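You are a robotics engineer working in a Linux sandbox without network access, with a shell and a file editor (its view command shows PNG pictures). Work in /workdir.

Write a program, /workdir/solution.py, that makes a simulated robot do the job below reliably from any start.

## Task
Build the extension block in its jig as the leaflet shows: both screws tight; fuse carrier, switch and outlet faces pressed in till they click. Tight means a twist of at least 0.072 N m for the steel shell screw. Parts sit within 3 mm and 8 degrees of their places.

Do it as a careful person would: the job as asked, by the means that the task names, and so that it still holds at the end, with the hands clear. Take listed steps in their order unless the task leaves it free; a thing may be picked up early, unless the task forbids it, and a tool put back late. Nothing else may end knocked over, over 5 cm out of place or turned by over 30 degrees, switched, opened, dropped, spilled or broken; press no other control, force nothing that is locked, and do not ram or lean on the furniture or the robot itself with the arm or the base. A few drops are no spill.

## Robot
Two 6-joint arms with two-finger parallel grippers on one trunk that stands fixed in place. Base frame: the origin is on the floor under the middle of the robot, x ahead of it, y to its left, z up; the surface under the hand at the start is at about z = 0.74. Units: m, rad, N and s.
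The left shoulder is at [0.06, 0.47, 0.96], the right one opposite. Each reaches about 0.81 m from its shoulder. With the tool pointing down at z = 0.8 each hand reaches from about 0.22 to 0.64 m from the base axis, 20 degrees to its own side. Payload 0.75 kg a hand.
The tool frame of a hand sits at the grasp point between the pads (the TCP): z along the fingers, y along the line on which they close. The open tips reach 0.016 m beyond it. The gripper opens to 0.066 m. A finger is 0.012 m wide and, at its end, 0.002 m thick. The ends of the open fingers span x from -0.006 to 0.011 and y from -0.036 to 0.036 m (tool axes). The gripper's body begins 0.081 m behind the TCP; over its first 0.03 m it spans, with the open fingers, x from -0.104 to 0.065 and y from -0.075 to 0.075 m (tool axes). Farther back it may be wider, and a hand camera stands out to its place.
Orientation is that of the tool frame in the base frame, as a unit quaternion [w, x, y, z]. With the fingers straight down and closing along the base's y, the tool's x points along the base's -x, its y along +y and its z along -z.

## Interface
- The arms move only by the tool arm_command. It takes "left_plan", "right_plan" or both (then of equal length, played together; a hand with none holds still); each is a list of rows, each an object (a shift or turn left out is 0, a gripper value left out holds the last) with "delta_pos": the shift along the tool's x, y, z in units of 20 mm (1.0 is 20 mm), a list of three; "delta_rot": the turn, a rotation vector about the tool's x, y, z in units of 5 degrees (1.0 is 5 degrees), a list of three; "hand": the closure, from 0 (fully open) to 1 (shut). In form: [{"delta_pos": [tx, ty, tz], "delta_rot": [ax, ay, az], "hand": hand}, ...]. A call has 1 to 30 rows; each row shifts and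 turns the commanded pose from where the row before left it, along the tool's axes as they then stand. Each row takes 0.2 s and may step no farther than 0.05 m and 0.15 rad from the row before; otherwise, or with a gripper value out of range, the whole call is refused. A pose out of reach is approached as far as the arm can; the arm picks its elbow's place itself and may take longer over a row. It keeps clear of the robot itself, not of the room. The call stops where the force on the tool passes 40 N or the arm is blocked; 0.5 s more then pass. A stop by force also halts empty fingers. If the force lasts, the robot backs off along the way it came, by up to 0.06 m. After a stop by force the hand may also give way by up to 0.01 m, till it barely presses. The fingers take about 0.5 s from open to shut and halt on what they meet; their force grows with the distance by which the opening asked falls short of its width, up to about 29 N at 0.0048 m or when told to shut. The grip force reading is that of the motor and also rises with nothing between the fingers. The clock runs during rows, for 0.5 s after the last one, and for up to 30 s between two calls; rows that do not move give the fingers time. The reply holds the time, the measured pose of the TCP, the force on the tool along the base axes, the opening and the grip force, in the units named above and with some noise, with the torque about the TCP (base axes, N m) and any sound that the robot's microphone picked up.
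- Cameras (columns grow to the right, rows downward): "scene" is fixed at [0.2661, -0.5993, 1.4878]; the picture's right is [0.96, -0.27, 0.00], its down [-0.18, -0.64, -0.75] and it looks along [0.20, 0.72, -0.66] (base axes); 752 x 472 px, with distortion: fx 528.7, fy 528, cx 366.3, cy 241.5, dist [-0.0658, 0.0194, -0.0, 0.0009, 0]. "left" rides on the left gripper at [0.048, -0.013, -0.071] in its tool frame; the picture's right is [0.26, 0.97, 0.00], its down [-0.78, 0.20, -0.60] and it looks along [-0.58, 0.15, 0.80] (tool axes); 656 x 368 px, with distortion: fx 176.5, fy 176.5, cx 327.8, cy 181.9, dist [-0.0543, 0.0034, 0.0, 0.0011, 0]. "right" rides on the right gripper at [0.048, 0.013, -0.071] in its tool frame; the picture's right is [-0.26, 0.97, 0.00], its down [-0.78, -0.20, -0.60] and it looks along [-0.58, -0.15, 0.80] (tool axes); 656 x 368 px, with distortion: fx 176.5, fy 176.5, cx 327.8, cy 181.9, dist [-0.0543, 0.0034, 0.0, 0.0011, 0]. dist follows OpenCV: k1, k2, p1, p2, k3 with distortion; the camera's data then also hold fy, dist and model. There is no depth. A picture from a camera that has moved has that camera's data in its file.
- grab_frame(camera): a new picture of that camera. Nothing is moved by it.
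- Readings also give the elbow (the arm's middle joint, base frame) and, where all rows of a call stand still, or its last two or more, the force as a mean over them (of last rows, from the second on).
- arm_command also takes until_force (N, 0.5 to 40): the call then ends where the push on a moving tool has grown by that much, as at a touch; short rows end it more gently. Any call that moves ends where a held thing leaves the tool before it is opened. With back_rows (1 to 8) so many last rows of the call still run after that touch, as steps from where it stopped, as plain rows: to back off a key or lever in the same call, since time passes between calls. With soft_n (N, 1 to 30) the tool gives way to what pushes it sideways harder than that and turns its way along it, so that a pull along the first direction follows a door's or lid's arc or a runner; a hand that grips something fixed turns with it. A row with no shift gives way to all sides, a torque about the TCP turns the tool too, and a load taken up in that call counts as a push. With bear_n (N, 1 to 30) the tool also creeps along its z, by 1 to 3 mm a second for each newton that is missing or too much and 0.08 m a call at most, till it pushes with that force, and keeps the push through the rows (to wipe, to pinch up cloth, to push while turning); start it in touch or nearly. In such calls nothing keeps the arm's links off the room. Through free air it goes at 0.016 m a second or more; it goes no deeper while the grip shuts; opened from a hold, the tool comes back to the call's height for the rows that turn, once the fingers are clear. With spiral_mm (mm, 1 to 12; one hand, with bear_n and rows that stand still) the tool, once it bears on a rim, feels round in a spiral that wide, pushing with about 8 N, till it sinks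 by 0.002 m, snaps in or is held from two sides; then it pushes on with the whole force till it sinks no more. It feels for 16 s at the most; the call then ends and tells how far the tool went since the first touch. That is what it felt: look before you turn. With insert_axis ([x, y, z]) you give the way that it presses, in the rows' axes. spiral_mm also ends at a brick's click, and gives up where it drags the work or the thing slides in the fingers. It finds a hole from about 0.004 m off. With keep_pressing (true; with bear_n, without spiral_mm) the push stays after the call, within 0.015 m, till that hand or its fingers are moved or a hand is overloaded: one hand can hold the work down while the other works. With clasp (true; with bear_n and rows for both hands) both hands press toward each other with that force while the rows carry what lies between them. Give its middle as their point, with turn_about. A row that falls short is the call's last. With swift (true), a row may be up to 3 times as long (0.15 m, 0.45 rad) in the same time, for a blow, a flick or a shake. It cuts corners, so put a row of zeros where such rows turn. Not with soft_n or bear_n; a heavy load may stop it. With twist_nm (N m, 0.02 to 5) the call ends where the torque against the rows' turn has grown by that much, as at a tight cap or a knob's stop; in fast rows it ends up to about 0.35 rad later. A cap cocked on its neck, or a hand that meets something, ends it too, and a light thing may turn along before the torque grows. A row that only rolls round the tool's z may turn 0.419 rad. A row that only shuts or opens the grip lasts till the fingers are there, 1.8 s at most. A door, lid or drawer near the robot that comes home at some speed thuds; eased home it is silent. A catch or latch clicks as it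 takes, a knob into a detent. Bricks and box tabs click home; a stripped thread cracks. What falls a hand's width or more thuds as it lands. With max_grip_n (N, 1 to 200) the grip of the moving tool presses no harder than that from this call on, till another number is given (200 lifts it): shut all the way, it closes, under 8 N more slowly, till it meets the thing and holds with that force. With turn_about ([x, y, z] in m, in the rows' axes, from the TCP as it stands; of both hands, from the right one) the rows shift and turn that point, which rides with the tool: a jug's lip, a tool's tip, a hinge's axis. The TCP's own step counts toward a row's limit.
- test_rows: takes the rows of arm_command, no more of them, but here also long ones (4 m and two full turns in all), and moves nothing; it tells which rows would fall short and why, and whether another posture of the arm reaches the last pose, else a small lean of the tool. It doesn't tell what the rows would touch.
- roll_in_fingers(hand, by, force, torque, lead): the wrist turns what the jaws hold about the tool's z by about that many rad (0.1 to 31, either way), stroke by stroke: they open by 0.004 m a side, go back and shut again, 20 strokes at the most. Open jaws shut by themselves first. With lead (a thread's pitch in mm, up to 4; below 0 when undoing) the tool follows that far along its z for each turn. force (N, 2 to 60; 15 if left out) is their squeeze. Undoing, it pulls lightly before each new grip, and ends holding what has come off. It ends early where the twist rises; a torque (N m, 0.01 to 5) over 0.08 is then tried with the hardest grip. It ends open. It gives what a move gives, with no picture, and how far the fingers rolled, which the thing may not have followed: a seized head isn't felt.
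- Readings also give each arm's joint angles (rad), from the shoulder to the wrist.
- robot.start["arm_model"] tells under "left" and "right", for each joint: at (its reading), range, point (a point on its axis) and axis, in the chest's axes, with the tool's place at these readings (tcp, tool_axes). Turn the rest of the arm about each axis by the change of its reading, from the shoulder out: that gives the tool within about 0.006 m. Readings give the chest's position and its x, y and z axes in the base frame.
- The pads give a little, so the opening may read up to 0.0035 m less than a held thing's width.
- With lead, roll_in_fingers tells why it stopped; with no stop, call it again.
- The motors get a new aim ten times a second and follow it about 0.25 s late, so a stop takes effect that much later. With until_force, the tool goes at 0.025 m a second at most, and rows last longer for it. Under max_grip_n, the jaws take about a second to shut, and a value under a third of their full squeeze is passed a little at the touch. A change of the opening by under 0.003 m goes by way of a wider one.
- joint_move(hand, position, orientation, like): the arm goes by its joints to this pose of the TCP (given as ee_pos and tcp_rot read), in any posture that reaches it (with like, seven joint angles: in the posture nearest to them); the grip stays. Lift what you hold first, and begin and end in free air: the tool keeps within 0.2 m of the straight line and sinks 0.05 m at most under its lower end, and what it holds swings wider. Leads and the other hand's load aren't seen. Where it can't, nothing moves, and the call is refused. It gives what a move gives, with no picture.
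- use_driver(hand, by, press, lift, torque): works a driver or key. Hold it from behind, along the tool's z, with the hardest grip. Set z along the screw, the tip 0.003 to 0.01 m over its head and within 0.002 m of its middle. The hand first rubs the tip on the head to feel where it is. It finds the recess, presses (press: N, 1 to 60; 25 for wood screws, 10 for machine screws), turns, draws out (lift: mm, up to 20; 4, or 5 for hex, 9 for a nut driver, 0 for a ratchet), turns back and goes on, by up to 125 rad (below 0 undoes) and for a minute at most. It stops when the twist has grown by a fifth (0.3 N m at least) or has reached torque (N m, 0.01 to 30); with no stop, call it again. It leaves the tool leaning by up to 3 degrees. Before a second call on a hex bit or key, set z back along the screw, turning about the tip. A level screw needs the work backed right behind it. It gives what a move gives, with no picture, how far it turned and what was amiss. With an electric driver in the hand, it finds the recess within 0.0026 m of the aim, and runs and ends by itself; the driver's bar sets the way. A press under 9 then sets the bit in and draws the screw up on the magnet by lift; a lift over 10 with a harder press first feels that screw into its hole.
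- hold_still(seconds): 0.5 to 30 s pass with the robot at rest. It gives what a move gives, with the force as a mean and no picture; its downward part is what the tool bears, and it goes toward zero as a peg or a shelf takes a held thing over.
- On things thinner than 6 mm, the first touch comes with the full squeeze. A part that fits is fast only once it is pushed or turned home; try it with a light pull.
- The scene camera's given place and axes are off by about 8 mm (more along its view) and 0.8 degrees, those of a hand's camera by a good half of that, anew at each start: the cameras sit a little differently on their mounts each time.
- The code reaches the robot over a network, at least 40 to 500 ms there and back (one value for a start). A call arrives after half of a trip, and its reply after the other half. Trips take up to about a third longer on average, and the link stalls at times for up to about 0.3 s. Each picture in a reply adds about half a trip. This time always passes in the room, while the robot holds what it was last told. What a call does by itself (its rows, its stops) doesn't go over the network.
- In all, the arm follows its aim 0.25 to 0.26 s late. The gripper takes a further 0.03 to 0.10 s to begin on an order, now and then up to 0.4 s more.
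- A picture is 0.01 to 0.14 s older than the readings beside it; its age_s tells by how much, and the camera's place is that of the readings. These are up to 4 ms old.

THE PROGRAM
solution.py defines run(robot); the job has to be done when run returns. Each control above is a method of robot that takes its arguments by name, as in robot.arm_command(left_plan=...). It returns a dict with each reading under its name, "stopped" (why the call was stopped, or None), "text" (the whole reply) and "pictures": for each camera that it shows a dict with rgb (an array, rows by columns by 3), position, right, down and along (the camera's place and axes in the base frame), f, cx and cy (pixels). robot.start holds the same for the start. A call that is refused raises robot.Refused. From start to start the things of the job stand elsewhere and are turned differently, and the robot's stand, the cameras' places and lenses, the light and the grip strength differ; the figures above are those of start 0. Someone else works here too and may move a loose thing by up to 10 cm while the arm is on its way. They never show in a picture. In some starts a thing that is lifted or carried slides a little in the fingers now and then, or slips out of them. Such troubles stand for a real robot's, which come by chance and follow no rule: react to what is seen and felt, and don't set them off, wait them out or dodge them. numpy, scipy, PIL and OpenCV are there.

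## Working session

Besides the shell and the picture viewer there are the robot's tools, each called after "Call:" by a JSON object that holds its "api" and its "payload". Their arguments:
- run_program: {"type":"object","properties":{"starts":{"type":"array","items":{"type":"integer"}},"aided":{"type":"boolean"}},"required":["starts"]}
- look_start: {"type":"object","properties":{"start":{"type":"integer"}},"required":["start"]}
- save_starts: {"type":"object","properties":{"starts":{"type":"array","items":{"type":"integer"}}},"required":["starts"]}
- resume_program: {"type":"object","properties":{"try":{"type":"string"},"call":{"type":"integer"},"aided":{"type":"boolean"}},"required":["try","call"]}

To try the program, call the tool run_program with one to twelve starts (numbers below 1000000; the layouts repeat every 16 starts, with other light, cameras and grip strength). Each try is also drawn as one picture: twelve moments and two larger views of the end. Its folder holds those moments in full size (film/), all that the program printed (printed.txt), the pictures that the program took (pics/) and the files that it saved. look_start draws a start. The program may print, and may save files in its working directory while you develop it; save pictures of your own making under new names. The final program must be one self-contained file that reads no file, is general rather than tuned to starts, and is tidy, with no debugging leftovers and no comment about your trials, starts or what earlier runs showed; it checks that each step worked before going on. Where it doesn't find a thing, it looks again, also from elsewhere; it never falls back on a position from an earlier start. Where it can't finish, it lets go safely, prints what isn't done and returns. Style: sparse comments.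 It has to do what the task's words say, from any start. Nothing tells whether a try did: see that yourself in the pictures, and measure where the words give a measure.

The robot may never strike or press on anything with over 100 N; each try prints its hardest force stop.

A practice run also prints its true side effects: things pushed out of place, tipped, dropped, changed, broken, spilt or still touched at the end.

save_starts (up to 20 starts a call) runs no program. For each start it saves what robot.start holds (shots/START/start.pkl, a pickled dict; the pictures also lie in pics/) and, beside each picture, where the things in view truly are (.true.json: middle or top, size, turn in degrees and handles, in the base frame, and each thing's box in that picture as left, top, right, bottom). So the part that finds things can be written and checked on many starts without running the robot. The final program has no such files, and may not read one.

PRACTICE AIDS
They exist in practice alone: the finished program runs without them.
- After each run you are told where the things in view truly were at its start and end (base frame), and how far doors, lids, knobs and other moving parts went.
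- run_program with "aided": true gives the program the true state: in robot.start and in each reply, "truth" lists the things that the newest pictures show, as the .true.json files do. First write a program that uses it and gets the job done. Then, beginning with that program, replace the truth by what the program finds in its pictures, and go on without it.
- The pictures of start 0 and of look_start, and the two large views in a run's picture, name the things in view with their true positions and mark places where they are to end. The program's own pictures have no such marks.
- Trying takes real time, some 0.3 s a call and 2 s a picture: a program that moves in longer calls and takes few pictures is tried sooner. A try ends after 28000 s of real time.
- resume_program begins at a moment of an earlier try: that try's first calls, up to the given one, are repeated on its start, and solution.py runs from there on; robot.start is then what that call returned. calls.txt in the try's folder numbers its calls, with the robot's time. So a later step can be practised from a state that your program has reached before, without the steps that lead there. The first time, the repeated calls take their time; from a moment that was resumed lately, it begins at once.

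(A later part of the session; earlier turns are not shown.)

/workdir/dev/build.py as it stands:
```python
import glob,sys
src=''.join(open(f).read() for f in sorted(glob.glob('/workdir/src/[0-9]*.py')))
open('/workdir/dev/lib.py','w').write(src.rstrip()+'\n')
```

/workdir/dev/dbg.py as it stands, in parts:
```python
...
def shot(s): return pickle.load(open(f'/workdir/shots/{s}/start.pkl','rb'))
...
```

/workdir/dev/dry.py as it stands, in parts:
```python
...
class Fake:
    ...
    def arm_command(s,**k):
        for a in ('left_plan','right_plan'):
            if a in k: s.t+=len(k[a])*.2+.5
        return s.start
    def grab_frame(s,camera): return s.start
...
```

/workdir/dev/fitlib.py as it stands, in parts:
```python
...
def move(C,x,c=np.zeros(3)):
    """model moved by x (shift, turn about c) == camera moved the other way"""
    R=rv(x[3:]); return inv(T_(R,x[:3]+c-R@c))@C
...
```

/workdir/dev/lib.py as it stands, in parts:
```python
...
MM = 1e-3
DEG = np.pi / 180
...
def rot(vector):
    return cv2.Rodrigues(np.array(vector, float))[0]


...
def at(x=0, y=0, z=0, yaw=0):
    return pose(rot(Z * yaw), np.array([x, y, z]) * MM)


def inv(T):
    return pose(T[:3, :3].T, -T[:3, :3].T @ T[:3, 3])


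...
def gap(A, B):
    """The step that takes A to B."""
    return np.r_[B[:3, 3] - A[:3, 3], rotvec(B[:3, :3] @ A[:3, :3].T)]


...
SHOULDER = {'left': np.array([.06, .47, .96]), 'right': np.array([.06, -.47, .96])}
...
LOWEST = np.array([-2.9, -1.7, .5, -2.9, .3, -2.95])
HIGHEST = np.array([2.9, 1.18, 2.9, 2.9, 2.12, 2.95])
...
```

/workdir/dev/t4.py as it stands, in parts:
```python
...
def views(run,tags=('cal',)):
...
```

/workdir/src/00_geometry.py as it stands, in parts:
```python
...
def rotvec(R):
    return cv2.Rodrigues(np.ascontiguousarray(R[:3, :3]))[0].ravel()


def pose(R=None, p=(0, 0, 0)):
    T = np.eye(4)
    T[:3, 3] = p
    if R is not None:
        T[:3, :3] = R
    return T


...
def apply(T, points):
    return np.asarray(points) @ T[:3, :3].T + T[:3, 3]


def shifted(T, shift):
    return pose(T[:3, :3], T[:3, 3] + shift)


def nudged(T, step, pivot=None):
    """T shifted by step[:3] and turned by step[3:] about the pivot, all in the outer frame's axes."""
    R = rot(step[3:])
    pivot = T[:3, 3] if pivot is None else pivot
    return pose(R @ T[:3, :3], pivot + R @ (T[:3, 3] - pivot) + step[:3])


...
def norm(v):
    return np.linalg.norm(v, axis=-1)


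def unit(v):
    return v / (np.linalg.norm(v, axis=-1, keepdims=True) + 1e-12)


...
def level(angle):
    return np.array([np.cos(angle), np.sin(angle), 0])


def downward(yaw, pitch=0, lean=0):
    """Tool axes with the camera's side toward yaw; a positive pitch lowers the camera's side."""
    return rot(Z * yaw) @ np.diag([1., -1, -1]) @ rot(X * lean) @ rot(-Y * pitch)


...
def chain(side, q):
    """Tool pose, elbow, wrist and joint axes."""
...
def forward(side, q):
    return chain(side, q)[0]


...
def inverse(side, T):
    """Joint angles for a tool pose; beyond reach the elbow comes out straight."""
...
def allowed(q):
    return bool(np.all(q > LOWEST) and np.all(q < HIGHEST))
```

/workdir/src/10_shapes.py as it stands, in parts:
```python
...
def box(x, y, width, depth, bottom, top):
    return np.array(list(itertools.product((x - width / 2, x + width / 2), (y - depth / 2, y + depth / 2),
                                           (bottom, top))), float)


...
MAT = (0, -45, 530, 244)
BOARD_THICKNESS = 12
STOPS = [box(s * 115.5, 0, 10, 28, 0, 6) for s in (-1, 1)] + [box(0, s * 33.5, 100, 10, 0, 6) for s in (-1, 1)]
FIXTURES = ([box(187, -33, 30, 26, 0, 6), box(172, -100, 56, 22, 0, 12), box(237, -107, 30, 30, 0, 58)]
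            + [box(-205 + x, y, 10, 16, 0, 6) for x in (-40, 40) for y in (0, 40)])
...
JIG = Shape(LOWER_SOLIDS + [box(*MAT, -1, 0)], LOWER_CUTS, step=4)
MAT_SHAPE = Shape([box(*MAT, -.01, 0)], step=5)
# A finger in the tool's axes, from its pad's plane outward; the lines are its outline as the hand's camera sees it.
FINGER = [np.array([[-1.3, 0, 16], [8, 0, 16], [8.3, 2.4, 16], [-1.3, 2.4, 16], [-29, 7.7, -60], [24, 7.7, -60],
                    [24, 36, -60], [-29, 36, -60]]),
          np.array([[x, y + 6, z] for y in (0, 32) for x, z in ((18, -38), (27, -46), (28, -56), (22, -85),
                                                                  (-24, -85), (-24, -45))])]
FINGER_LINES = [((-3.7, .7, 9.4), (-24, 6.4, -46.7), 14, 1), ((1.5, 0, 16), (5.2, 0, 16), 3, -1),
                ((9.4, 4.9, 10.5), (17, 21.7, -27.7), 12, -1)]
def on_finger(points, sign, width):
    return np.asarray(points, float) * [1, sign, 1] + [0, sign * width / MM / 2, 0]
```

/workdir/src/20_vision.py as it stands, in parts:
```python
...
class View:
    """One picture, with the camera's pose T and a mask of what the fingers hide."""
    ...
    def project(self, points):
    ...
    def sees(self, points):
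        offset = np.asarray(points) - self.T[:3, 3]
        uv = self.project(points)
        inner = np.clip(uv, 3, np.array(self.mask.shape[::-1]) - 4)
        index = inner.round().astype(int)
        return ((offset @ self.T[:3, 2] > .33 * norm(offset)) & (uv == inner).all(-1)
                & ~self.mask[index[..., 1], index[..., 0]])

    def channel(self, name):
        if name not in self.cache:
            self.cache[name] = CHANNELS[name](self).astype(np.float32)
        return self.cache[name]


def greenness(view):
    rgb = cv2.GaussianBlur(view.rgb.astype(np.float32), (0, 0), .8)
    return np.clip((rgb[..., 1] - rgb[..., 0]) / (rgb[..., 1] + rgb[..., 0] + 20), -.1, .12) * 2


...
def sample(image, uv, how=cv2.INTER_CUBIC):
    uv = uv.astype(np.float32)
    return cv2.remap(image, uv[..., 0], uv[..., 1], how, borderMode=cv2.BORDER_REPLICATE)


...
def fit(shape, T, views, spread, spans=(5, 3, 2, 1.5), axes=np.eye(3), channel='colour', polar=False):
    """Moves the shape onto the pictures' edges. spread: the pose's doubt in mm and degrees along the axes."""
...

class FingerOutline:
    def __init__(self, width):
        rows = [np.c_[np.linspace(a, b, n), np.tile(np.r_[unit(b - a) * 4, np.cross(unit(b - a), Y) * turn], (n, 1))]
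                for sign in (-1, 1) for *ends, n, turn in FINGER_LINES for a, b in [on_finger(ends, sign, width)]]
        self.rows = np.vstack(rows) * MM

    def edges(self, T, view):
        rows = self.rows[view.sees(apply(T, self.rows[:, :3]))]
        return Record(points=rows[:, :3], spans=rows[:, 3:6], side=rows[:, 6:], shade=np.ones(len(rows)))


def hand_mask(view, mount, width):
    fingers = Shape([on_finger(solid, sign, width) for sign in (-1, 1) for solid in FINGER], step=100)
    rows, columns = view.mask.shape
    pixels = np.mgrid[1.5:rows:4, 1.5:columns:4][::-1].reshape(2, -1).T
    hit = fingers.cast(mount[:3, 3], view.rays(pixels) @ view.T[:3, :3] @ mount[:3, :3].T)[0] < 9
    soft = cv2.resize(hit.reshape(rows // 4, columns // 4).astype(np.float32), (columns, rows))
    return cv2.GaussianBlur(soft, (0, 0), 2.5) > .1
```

View /workdir/v/a.png

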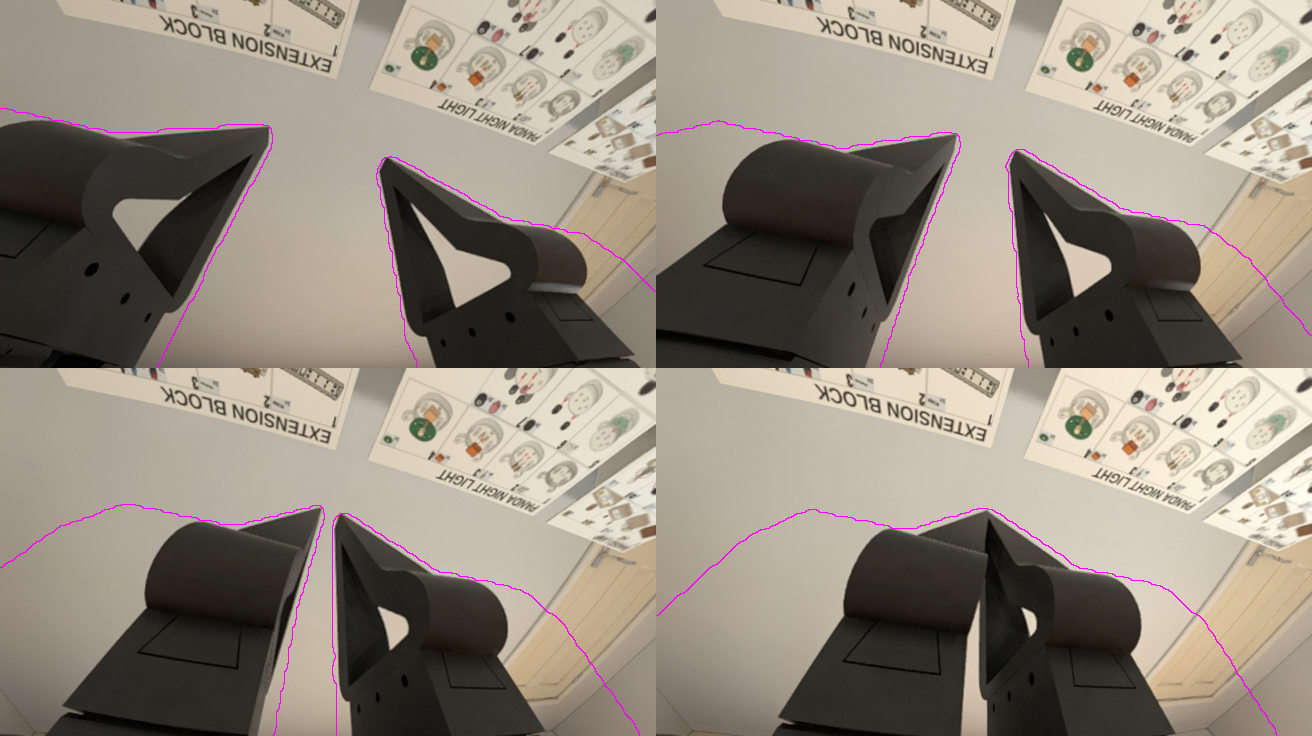

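```bash
cd /workdir/src; python3 - <<'E'
s=open('10_shapes.py').read()
a=s.index("FINGER = ["); b=s.index("FINGER_LINES")
s=s[:a]+'''FINGER = [np.array([[-1.3, 0, 16], [8, 0, 16], [8.3, 2.4, 16], [-1.3, 2.4, 16], [-29, 7.7, -60], [24, 7.7, -60],
                    [19, 25, -35], [-19, 25, -35], [24, 26, -60], [-29, 26, -60]]),
          np.array([[x, y, z] for y in (7, 26) for x, z in ((18, -38), (27, -46), (28, -56), (22, -85),
                                                            (-24, -85), (-24, -45))])]
'''+s[b:]
open('10_shapes.py','w').write(s)
s=open('20_vision.py').read()
s=s.replace('''def greenness(view):''','''    def gradient(self, name, blur):
        if (name, blur) not in self.cache:
            image = cv2.GaussianBlur(self.channel(name), (0, 0), blur)
            self.cache[name, blur] = [np.atleast_3d(g) * blur for g in np.gradient(image, axis=(1, 0))]
        return self.cache[name, blur]


def greenness(view):''').replace("        return self.cache[name]\n\n\n    def gradient","        return self.cache[name]\n\n    def gradient")
s=s.replace('''class FingerOutline:''','''def lattice(reach, step):
    return np.array(list(itertools.product(*[np.arange(-(r // step), r // step + 1) * step for r in reach]))) * MM


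def edge_match(shape, T, views, shifts, blur=1., channel='colour', polar=False, most=120):
    """How well the shape's edges lie on the pictures' edges, for each of the shifts."""
    total, weight = np.zeros(len(shifts)), 1e-9
    for view in views:
        edges = shape.edges(T, view)
        if len(edges.points) < 6:
            continue
        few = slice(None, None, 1 + len(edges.points) // most)
        points = apply(T, edges.points[few])
        uv = view.project(points)
        along = view.project(points + edges.spans[few] @ T[:3, :3].T) - uv
        length = norm(along) * few.step
        normal = unit(along[:, ::-1] * [1, -1])
        aside = view.project(points + .1 * MM * unit(edges.side[few]) @ T[:3, :3].T) - uv
        nx, ny = (normal * np.sign((aside * normal).sum(1))[:, None]).T[..., None].astype(np.float32)
        moved = view.project((points + shifts[:, None]).astype(np.float32))
        gx, gy = (np.atleast_3d(sample(g, moved, cv2.INTER_LINEAR)) for g in view.gradient(channel, blur))
        across, aslant = gx * nx + gy * ny, gx * ny - gy * nx
        strength = np.maximum(np.sqrt((across ** 2).mean(2)) - np.sqrt((aslant ** 2).mean(2)), 0)
        if polar:
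            strength *= across.mean(2) * edges.shade[few] >= 0
        total += strength / (strength + .015) @ length
        weight += length.sum()
    return total / weight


class FingerOutline:''')
s=s.replace('''def hand_mask(''','''def find_mount(views, width):
    """Where the camera truly sits on the hand, from the fingers' outline; the views hold its given place."""
    fingers, shifts = FingerOutline(width), lattice((13, 13, 13), 1.5)
    match = edge_match(fingers, np.eye(4), views, shifts, 2., 'log', True) - (norm(shifts) / .08) ** 2
    found = fit(fingers, pose(p=shifts[match.argmax()]), views, (3, 3, 3, .3, .3, .3), (6, 4, 3, 2, 2), channel='log',
                polar=True)
    return inv(found.T) @ views[0].T, found.score


def hand_mask(''')
open('20_vision.py','w').write(s)
E
cat > 30_room.py <<'E'
# ---------------------------------------------------------------- what the arms must keep clear of

def fill(x, y, z, step):
    """Points over the surface of a box given by its three ranges."""
    axes = [np.linspace(a, b, 1 + int(np.ceil((b - a) / step))) for a, b in (x, y, z)]
    points = np.array(list(itertools.product(*axes)))
    return points[((points == points.min(0)) | (points == points.max(0))).any(1)]


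def finger_points():
    points = []
    for back in (0, 3, 7, 12, 18, 26, 36, 48, 62, 78):
        slope = min(back, 72)
        points += list(fill((-1.3 - .36 * slope, 8.3 + .26 * slope), (.1 * slope, min(2.4 + .44 * slope, 26)),
                            (16 - back, 16 - back), 5 + back / 4))
    return np.array(points)


FINGER_POINTS = finger_points()
HAND_POINTS = np.vstack([fill((-26, 26), (-62, 62), (-100, -84), 18), fill((30, 60), (-22, 22), (-100, -76), 16),
                         fill((-104, -62), (-19, 19), (-125, -96), 14), fill((-60, 28), (-26, 26), (-150, -105), 24)])


def hand_points(width, load=None):
    points = [on_finger(FINGER_POINTS, sign, width) * MM for sign in (-1, 1)] + [HAND_POINTS * MM]
    return np.vstack(points + ([] if load is None else [load]))


def block(frame, x, y, z, radius=0, name=''):
    """A box given by its ranges in the frame (mm), grown by the radius."""
    low, high = np.array([x, y, z], float).T
    return Record(T=frame @ pose(p=(low + high) / 2 * MM), half=(high - low) / 2 * MM, radius=radius * MM, name=name)


def around(frame, points, name=''):
    return block(frame, *zip(points.min(0), points.max(0)), name=name)


def driver(frame, x, y):
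    return [block(frame, (x, x), (y, y), (122, 196), 17, 'driver'), block(frame, (x, x), (y, y), (58, 120), 4, 'driver'),
            around(frame, box(x, y, 30, 30, 0, 58), 'driver')]


class Obstacles:
    def __init__(self, blocks):
        self.blocks = blocks
        self.R = np.hstack([b.T[:3, :3] for b in blocks]).astype(np.float32)
        self.origin = np.hstack([b.T[:3, 3] @ b.T[:3, :3] for b in blocks]).astype(np.float32)
        self.half = np.hstack([b.half for b in blocks]).astype(np.float32)
        self.radius = np.array([b.radius for b in blocks], np.float32)

    def distances(self, points):
        """From each point to each block; below zero inside."""
        d = (np.abs(points.astype(np.float32) @ self.R - self.origin) - self.half).reshape(len(points), -1, 3)
        outside = np.maximum(d, 0)
        inside = np.minimum(np.maximum(np.maximum(d[..., 0], d[..., 1]), d[..., 2]), 0)
        return np.sqrt(np.einsum('nbk,nbk->nb', outside, outside)) + inside - self.radius

    def arm_clearance(self, side, q, points):
        T, elbow, wrist, _ = chain(side, q)
        links = np.vstack([np.linspace(elbow, wrist, 13), np.linspace(wrist, wrist + .06 * T[:3, 2], 4)])
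        return min(self.distances(apply(T, points)).min(), self.distances(links).min() - .033)

    def hide(self, eye, points):
        """Whether a block stands between the eye and each point."""
        steps = np.linspace(.12, .9, 14)[:, None, None]
        between = (points + (eye - points) * steps).reshape(-1, 3)
        return (self.distances(between).min(1) < 0).reshape(len(steps), -1).any(0)


E
cat > 40_arm.py <<'E'
# ---------------------------------------------------------------- one arm

class Trouble(Exception):
    """A step did not work out; the caller looks again and retries."""


OPEN = .066
PARKED = {side: pose(downward(np.pi), [.27, sign * .47, 1.09]) for side, sign in (('left', 1), ('right', -1))}


def quaternion_pose(position, q):
    w, v = q[0], np.array(q[1:], float)
    return pose(rot(unit(v) * 2 * np.arctan2(norm(v), w)), position)


def camera_pose(picture):
    u, _, vt = np.linalg.svd(np.array([picture['right'], picture['down'], picture['along']]).T)
    return pose(u @ vt, picture['position'])


def between(A, B, step, turn=.08):
    """Poses on the straight way from A to B, without A."""
    way = gap(A, B)
    n = int(max(1, np.ceil(norm(way[:3]) / step), np.ceil(norm(way[3:]) / turn)))
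    return [nudged(A, way * k / n) for k in range(1, n + 1)]


class Arm:
    """Poses are true ones: the readings plus the joint offsets that the calibration finds."""

    def __init__(self, robot, side):
        self.robot, self.side = robot, side
        self.offset = np.zeros(6)
        self.read(robot.start)
        self.aim, self.goal = self.read_pose, self.q
        self.heading = np.zeros(6)
        self.opening, self.load = OPEN, None
        self.picture = robot.start['pictures'][side]
        self.given_mount = inv(self.read_pose) @ camera_pose(self.picture)
        self.mount = self.seen_mount = self.given_mount
        self.masks = {}

    def read(self, reply):
        self.reply = reply
        self.read_pose = quaternion_pose(reply[self.side + '_ee_pos'], reply[self.side + '_tcp_rot'])
        self.width = reply[self.side + '_gripper_width']

    @property
    def q(self):
        return inverse(self.side, self.read_pose) + self.offset

    @property
    def T(self):
        return forward(self.side, self.q)

    def points(self):
        return hand_points(self.opening, self.load)

    def friction(self, q):
        """How far each joint's command has to lead it."""
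        reach = np.hypot(*(chain(self.side, q)[2] - SHOULDER[self.side])[:2])
        band = .003 + .02 * reach
        return np.array([0, -band, .006, 0, -.006, 0]) + self.heading * [.0046, band, .007, .0035, .003, .005]

    def send(self, aims, hand=None, **options):
        """Plays commanded poses; returns why the arm stopped early, if it did."""
        steps = []
        for T in aims:
            steps += between(steps[-1] if steps else self.aim, T, .047, .145)
        for first in range(0, len(steps), 30):
            rows = []
            for T in steps[first:first + 30]:
                move, self.aim = inv(self.aim) @ T, T
                rows.append({'delta_pos': (move[:3, 3] / .02).tolist(), 'delta_rot': (rotvec(move) / (5 * DEG)).tolist()})
                if hand is not None:
                    rows[-1]['hand'] = float(hand)
            self.read(self.robot.arm_command(**{self.side + '_plan': rows}, **options))
            if self.reply['stopped']:
                self.aim, self.goal = self.read_pose, self.q
                return self.reply['stopped']

    def play(self, path, opening=None, **options):
        """Follows joint positions, leading each joint by its friction."""
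        aims = []
        for q in path:
            moving = np.abs(q - self.goal) > 3e-4
            self.heading, self.goal = np.where(moving, np.sign(q - self.goal), self.heading), q
            aims.append(forward(self.side, q - self.offset + self.friction(q)))
        if opening is not None:
            self.opening = opening
        return self.send(aims, None if opening is None else 1 - opening / OPEN, **options)

    def line(self, *poses, step=.012, start=None):
        path, T = [], forward(self.side, self.goal) if start is None else start
        for goal in poses:
            path += [inverse(self.side, P) for P in between(T, goal, step)]
            T = goal
        return path

    def sweep(self, q0, q1):
        """The straight way in joint space, in steps of one row."""
        probes = [forward(self.side, q) for q in np.linspace(q0, q1, 7)]
        steps = np.array([gap(a, b) for a, b in zip(probes, probes[1:])])
        n = int(np.ceil(6 * max(norm(steps[:, :3]).max() / .036, norm(steps[:, 3:]).max() / .135, .01)))
        return list(np.linspace(q0, q1, n + 1)[1:])

    def raised(self, q, height):
        T = forward(self.side, q)
        T[2, 3] = max(T[2, 3], height)
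        inward = unit((SHOULDER[self.side] - T[:3, 3]) * [1, 1, 0])
        for pull in np.arange(0, .2, .01):
            if inverse(self.side, shifted(T, inward * pull))[2] > .6:
                break
        return np.clip(inverse(self.side, shifted(T, inward * pull)), LOWEST, HIGHEST)

    def route(self, goal, obstacles, margin=.02):
        """A free way from where the arm stands to the joint position, or None."""
        points, start = self.points(), self.goal
        ends = [obstacles.arm_clearance(self.side, q, points) for q in (start, goal)]
        tips = [forward(self.side, q)[:3, 3] for q in (start, goal)]
        low = max(tip[2] for tip in tips)
        ways = [[]] + [[self.raised(start, z), self.raised(goal, z)] for z in (low + .02, .87, .92, 1., 1.06) if z > low]
        for way in ways:
            path, previous = [], start
            for q in way + [goal]:
                if np.abs(q - previous).max() > 1e-6:
                    path += self.sweep(previous, q)
                previous = q
            for q in path:
                tip = forward(self.side, q)[:3, 3]
                need = min(margin, *(end - .003 + .1 * norm(tip - t) for end, t in zip(ends, tips)))
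                if obstacles.arm_clearance(self.side, q, points) < need:
                    break
            else:
                return path or [goal]

    def look(self):
        self.picture = self.robot.grab_frame(camera=self.side)['pictures'][self.side]
        return self.view()

    def view(self):
        view = View(self.picture, np.eye(4))
        view.arm, view.width = self, self.width
        view.read_q = inverse(self.side, camera_pose(self.picture) @ inv(self.given_mount))
        self.locate(view)
        key = round(self.width / MM)
        if key not in self.masks:
            self.masks[key] = hand_mask(view, self.seen_mount, key * MM)
        view.mask = self.masks[key]
        return view

    def locate(self, view):
        view.tool = forward(self.side, view.read_q + self.offset)
        view.T = view.tool @ self.mount

    def find_camera(self, pictures):
        self.seen_mount, score = find_mount([View(p, self.given_mount) for p in pictures], self.width)
        self.mount, self.masks = self.seen_mount, {}
        return score


E
cat > 50_survey.py <<'E'
# ---------------------------------------------------------------- finding the board, calibrating, looking around

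USUAL_JIG = at(550, 20, 752, -90 * DEG)
AREA = ((-330, 350), (-290, 190))


def find_mat(view):
    """The jig's pose from one picture, without more than a rough idea of where it stands."""
    cell = 8
    xs, ys = np.arange(-520, 521, cell), np.arange(-380, 301, cell)
    ground = np.stack([*np.meshgrid(xs, ys), np.zeros((len(ys), len(xs)))], -1) * MM
    fits = []
    for yaw in np.arange(-12, 13, 4) * DEG:
        frame = USUAL_JIG @ at(yaw=yaw)
        points = apply(frame, ground)
        green = np.where(sample(view.channel('green'), view.project(points)) > .06, 1., -1.) * view.sees(points)
        inner, outer = (cv2.boxFilter(green, -1, ((MAT[2] + rim) // cell | 1, (MAT[3] + rim) // cell | 1), normalize=False)
                        for rim in (0, 80))
        score = (3 * inner - 2 * outer) - 1e3 * (norm(ground - [0, MAT[1] * MM, 0]) > .2)
        row, column = np.unravel_index(score.argmax(), score.shape)
        fits.append((score.max(), frame @ at(xs[column], ys[row] - MAT[1])))
    results = []
    for _, T in sorted(fits, key=lambda f: -f[0])[:3]:
        T = fit(MAT_SHAPE, T, [view], (25, 25, 15, 4, 4, 4), (24, 18, 12, 8, 5, 3), channel='green', polar=True).T
        results.append(fit(JIG, T, [view], (5, 5, 5, 1, 1, 1), (4, 3, 2, 1.5), polar=True))
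    return max(results, key=lambda r: r.score)


class Survey:
    """Keeps the arms calibrated against the board and plans where to look from."""

    def __init__(self, robot):
        self.arms = {side: Arm(robot, side) for side in SHOULDER}
        self.jig = self.home = USUAL_JIG
        self.fixes, self.views = [], []
        self.rng = np.random.default_rng(0)

    def furniture(self):
        home, jig = self.home, self.jig
        leaflet = home @ pose(rot(-X * 30 * DEG), np.array([0, 148, -BOARD_THICKNESS]) * MM)
        return ([block(home, (-900, 900), (-300, 500), (-100, -BOARD_THICKNESS), name='bench'),
                 block(leaflet, (-245, 205), (0, 30), (0, 300), name='leaflet'),
                 block(leaflet, (250, 800), (0, 30), (0, 300), name='leaflet'),
                 block(leaflet, (-800, -340), (0, 30), (0, 300), name='leaflet'),
                 block(home, (312, 850), (-170, 80), (-12, 0), name='neighbour'),
                 block(home, (350, 850), (-170, 80), (0, 40), name='neighbour'),
                 block(home, (-850, -350), (-170, 80), (-12, 70), name='neighbour'),
                 around(jig, box(0, -45, 536, 250, -BOARD_THICKNESS, 0), 'board')]
                + driver(home, 334, 24) + driver(jig, 237, -107)
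                + [around(jig, solid, 'fixture') for solid in STOPS + FIXTURES[:2]])

    def obstacles(self):
        return Obstacles(self.furniture() + [block(self.jig, (-300, 330), (-280, 130), (0, 35))])

    def go(self, arm, goal, opening=None, margin=.02):
        for other in self.arms.values():
            if other is not arm and norm(other.T[:3, 3] - PARKED[other.side][:3, 3]) > .05:
                self.travel(other, inverse(other.side, PARKED[other.side]), None, margin)
        self.travel(arm, goal, opening, margin)

    def travel(self, arm, goal, opening, margin):
        path = arm.route(goal, self.obstacles(), margin)
        if path is None:
            raise Trouble('no free way')
        if arm.play(path + [goal], opening):
            raise Trouble('the arm was stopped on its way')

    def add_fix(self, view, found):
        """found: the jig as this picture shows it."""
        if found.score < .2 or found.count < 40:
            return False
        frame = np.kron(np.eye(2), view.T[:3, :3])
        lever = np.eye(6)
        lever[:3, 3:] = np.cross(view.T[:3, 3] - found.T[:3, 3], np.eye(3))
        doubt = np.linalg.inv(found.info + np.eye(6) * 100)
        doubt += np.diag([.3 * MM] * 3 + [0] * 3) ** 2 + lever.T @ np.diag([0] * 3 + [.002] * 3) ** 2 @ lever
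        view.fix = Record(jig=inv(view.T) @ found.T, weight=np.linalg.cholesky(np.linalg.inv(doubt)).T @ frame)
        if view not in self.fixes:
            self.fixes.append(view)
        return True

    def calibrate(self):
        """Joint offsets, camera mounts and the jig's pose that best explain all fixes."""
        arms = list(self.arms.values())
        doubt = np.r_[np.tile([.02, .02, .02, .05, .05, .05] + [.0004] * 3 + [.003] * 3, 2), .1, .1, .004, .1]

        def adopt(x):
            for arm, own in zip(arms, (x * doubt)[:24].reshape(2, 12)):
                arm.offset, arm.mount = own[:6], nudged(arm.seen_mount, own[6:], .016 * Z)
            self.jig = self.home = nudged(USUAL_JIG, np.r_[(x * doubt)[24:27], 0, 0, x[27] * doubt[27]])

        def residuals(x):
            adopt(x)
            errors = []
            for view in self.fixes:
                view.arm.locate(view)
                e = view.fix.weight @ gap(view.fix.jig, inv(view.T) @ self.jig)
                errors.append(e / (1 + e @ e / 40) ** .25)
            return np.r_[np.ravel(errors), x]

        goals = [arm.goal - arm.offset for arm in arms]
        self.solution = least_squares(residuals, getattr(self, 'solution', np.zeros(28)), method='lm', xtol=1e-4,
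                                      ftol=1e-4).x
        adopt(self.solution)
        for arm, goal in zip(arms, goals):
            arm.goal = goal + arm.offset
        for view in self.views:
            view.arm.locate(view)

    def refix(self, view, spread):
        T = self.jig
        if spread > 2:
            T = fit(MAT_SHAPE, T, [view], (spread,) * 3 + (spread / 5,) * 3, (16, 10, 6, 4), channel='green', polar=True).T
        return self.add_fix(view, fit(JIG, T, [view], (5, 5, 5, 2, 2, 2), (4, 3, 2, 1.5), polar=True))

    def first_look(self, arm):
        sign = np.sign(SHOULDER[arm.side][1])
        for x, y, z, yaw, pitch in ((.44, .13, 1.05, 0, -25), (.4, .05, 1.08, 0, -35), (.36, .15, 1.08, 180, 0),
                                    (.45, .2, 1.08, -40, -30)):
            goal = inverse(arm.side, pose(downward(sign * yaw * DEG, pitch * DEG), [x, sign * y, z]))
            self.go(arm, goal, OPEN)
            pictures = [arm.picture]
            arm.look()
            arm.find_camera(pictures + [arm.picture])
            view = arm.view()
            self.views.append(view)
            found = find_mat(view)
            if found.score > .3 and self.add_fix(view, found):
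                return self.calibrate()
        raise Trouble('the work board was not found')

    def sight(self, arm, q, points, obstacles):
        """Pixels per millimetre with which the camera would show each point."""
        view = View(arm.picture, forward(arm.side, q) @ arm.mount)
        view.mask = arm.masks[min(arm.masks, key=lambda key: abs(key * MM - arm.opening))]
        offset = view.T[:3, 3] - points
        sharp = view.K[0, 0] * MM / norm(offset) * np.sqrt(np.maximum(unit(offset)[:, 2], 0)) * view.sees(points)
        good = sharp > 0
        if good.any():
            sharp[good] *= ~obstacles.hide(view.T[:3, 3], points[good])
        return sharp

    def viewpoints(self, arm, targets, distances, count, margin):
        """Random free arm positions that have one of the targets in view."""
        obstacles, points, found = self.obstacles(), arm.points(), []
        for _ in range(40 * count):
            R = rot(level(self.rng.uniform(0, 360) * DEG) * self.rng.uniform(0, 38) * DEG)
            R = R @ downward(self.rng.uniform(0, 360) * DEG)
            eye = arm.mount[:3, 3] + unit(np.array([-.22, 0, 1])) * self.rng.uniform(*distances)
            q = inverse(arm.side, pose(R, targets[self.rng.integers(len(targets))] - R @ eye))
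            if allowed(q) and q[2] > .6 and q[4] > .5 and obstacles.arm_clearance(arm.side, q, points) > margin:
                found.append(q)
                if len(found) == count:
                    break
        return found

    def scan(self):
        """Looks at the whole work area from several sides with both hands, calibrating on the way."""
        xs, ys = (np.arange(low + 20, high, 40) for low, high in AREA)
        cells = np.array([[x, y, 0] for x in xs for y in ys]) * MM
        best = np.zeros((2, len(cells)))
        for arm in self.arms['left'], self.arms['right']:
            self.first_look(arm)
            points = apply(self.jig, cells)
            mine = norm(points - SHOULDER[arm.side]) < norm(points - SHOULDER[arm.side] * [1, -1, 1]) + .03
            tall = Obstacles(driver(self.home, 334, 24) + driver(self.jig, 237, -107))
            options = self.viewpoints(arm, points[mine], (.16, .32), 150, .04)
            sights = np.minimum([self.sight(arm, q, points, tall) for q in options], .85) ** 2
            chosen = []
            for _ in range(7):
                worth = (np.maximum(sights, best[0]) + .6 * np.clip(sights, best[1], best[0])) @ (.2 + mine)
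                worth[chosen] = 0
                chosen.append(worth.argmax())
                best = np.sort(np.vstack([best, sights[chosen[-1]]]), 0)[:0:-1]
            left = [options[k] for k in chosen]
            for done in range(len(left)):
                q = left.pop(int(np.argmin([norm((q - arm.goal) * [3, 3, 2, 1, 1, 1]) for q in left])))
                try:
                    self.go(arm, q, margin=.035)
                except Trouble:
                    continue
                self.views.append(arm.look())
                if self.refix(self.views[-1], 15 if done < 3 else 5):
                    self.calibrate()
        for view in self.views:
            self.refix(view, 2)
        self.calibrate()


E
cd ../dev; cat > rec.py <<'E'
"""dev: records every call of a run; replays it offline"""
import pickle,os,time,copy,glob,cv2
class Rec:
    def __init__(s,robot):
        s.r=robot; s.start=robot.start; s.Refused=robot.Refused; s.n=0; s.f=open('calls.pkl','wb'); s.put('start',{},robot.start); s.t=time.process_time()
    def put(s,name,kw,r):
        r=dict(r)
        if r.get('pictures'): r['pictures']={k:dict(p,rgb=cv2.imencode('.png',p['rgb'])[1]) for k,p in r['pictures'].items()}
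        pickle.dump((name,kw,r),s.f); s.f.flush()
    def __getattr__(s,name):
        def call(**kw):
            r=getattr(s.r,name)(**kw); s.n+=1; s.put(name,kw,r); return r
        return call
    def __reduce__(s): return (str,('robot',))
def calls(run):
    f=open(f'/workdir/runs/{run}/calls.pkl','rb'); out=[]
    while True:
        try: out.append(pickle.load(f))
        except (EOFError,pickle.UnpicklingError): return out
def unpack(r):
    if r.get('pictures'): r=dict(r,pictures={k:dict(p,rgb=cv2.imdecode(p['rgb'],1)) for k,p in r['pictures'].items()})
    return r
class End(BaseException): pass
class Replay:
    Refused=KeyError
    def __init__(s,run,stop=10**9): s.L=calls(run); s.start=unpack(s.L[0][2]); s.n=0; s.stop=stop
    def __getattr__(s,name):
        if name.startswith('__'): raise AttributeError(name)
        def call(**kw):
            s.n+=1
            if s.n>=min(len(s.L),s.stop): raise End('end')
            if s.L[s.n][0]!=name or set(kw)!=set(s.L[s.n][1]): raise End(f'diverged at {s.n}: {name} vs {s.L[s.n][0]}')
            return unpack(s.L[s.n][2])
        return call
    def __reduce__(s): return (str,('robot',))
E
python3 build.py; cat > f3.py <<'E'
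from dbg import *
for s in range(16):
    d=shot(s); o=''; R=Record(start=d)
    for h in SHOULDER:
        a=Arm(R,h); t=time.time(); sc=a.find_camera([a.picture]); t1=time.time(); v=a.view(); f=find_mat(v); o+=' %s %.2f | jig %.2f n%d %s %.1f %.1f'%((gap(a.given_mount,a.mount)[:3]*1e3).round(1),sc,f.score,f.count,(f.T[:3,3]*1e3).round(0),t1-t,time.time()-t1)
    print(s,o)
E
python3 f3.py
```

```text
0  [-3.  -0.  -1.6] 0.22 | jig 0.23 n355 [561.  46. 738.] 0.1 0.6 [  6.1 -11.9   2.2] 0.26 | jig 0.28 n595 [546.  58. 765.] 0.2 0.9
1  [-10.7  13.6   4. ] 0.21 | jig 0.23 n681 [576.  82. 749.] 0.2 0.7 [10.7 -0.3 11.7] 0.15 | jig 0.30 n109 [451.  41. 751.] 0.1 0.3
2  [-9.6 -3.5 -0.4] 0.17 | jig 0.23 n394 [557.  44. 736.] 0.2 0.8 [-8.7  5.6  3.4] 0.17 | jig 0.23 n455 [575.  34. 738.] 0.1 0.7
3  [12.8  4.8  8. ] 0.17 | jig 0.35 n376 [598. -42. 744.] 0.2 0.7 [-8.9  8.7  9.9] 0.24 | jig 0.47 n287 [592. -42. 748.] 0.1 0.6
4  [-8.4 -1.8  5.7] 0.37 | jig 0.44 n423 [560.  -8. 757.] 0.1 0.7 [12.9 -1.6  5.4] 0.24 | jig 0.26 n561 [526.  -8. 745.] 0.2 0.8
5  [10.3 -6.4 10.4] 0.24 | jig 0.13 n723 [526.  15. 745.] 0.1 1.0 [ -0.5 -11.1   4. ] 0.19 | jig 0.29 n584 [533.  39. 748.] 0.2 0.9
6  [-11.5 -13.  -14.7] 0.22 | jig 0.25 n311 [572.  37. 750.] 0.2 0.7 [-10.7 -11.5   6.2] 0.22 | jig 0.31 n589 [554.  17. 762.] 0.1 0.7
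7  [-2.3 -5.9  2.2] 0.33 | jig 0.25 n300 [558.  -8. 736.] 0.1 0.5 [-9.1 -2.3  4.8] 0.17 | jig 0.24 n389 [580. -22. 747.] 0.1 0.5
8  [-2.8 -6.3  1.6] 0.34 | jig 0.32 n281 [536.  19. 741.] 0.2 0.6 [-10.6  -7.5  -9.2] 0.27 | jig 0.36 n411 [525.  60. 743.] 0.1 0.7
9  [13.   6.8  1.7] 0.25 | jig 0.44 n502 [522.  46. 744.] 0.1 0.8 [-4.8  9.5 -3. ] 0.20 | jig 0.25 n247 [562.  66. 761.] 0.1 0.5
10  [11.4 11.  12. ] 0.19 | jig 0.34 n509 [550.  58. 738.] 0.1 0.8 [ -6.  -11.6 -11.9] 0.23 | jig 0.22 n401 [538.  27. 751.] 0.1 0.7
11  [-6.2 -9.7  4.8] 0.32 | jig 0.28 n315 [536. 103. 760.] 0.1 0.5 [ -4.1  -7.4 -12.3] 0.17 | jig 0.30 n443 [566.  31. 772.] 0.1 0.7
12  [11.9 -5.7  9.4] 0.29 | jig 0.18 n691 [529.  41. 736.] 0.1 0.9 [-1.7  3.6 -7.3] 0.25 | jig 0.23 n74 [389.  80. 748.] 0.1 0.3
13  [12.9 11.5 -3.6] 0.26 | jig 0.33 n446 [550.  54. 758.] 0.1 0.8 [14.1 -4.   7.3] 0.15 | jig 0.23 n491 [539.  26. 745.] 0.1 0.8
14  [12.   6.9 14.1] 0.21 | jig 0.27 n483 [557.  39. 753.] 0.1 0.8 [  4.4 -11.4   9.8] 0.21 | jig 0.43 n543 [548.  19. 757.] 0.1 0.7
15  [11.1 10.4 -2.8] 0.17 | jig 0.23 n505 [535.  51. 750.] 0.1 0.7 [ 0.8 -3.1 -0.2] 0.24 | jig 0.42 n457 [553.  37. 758.] 0.1 0.7
```

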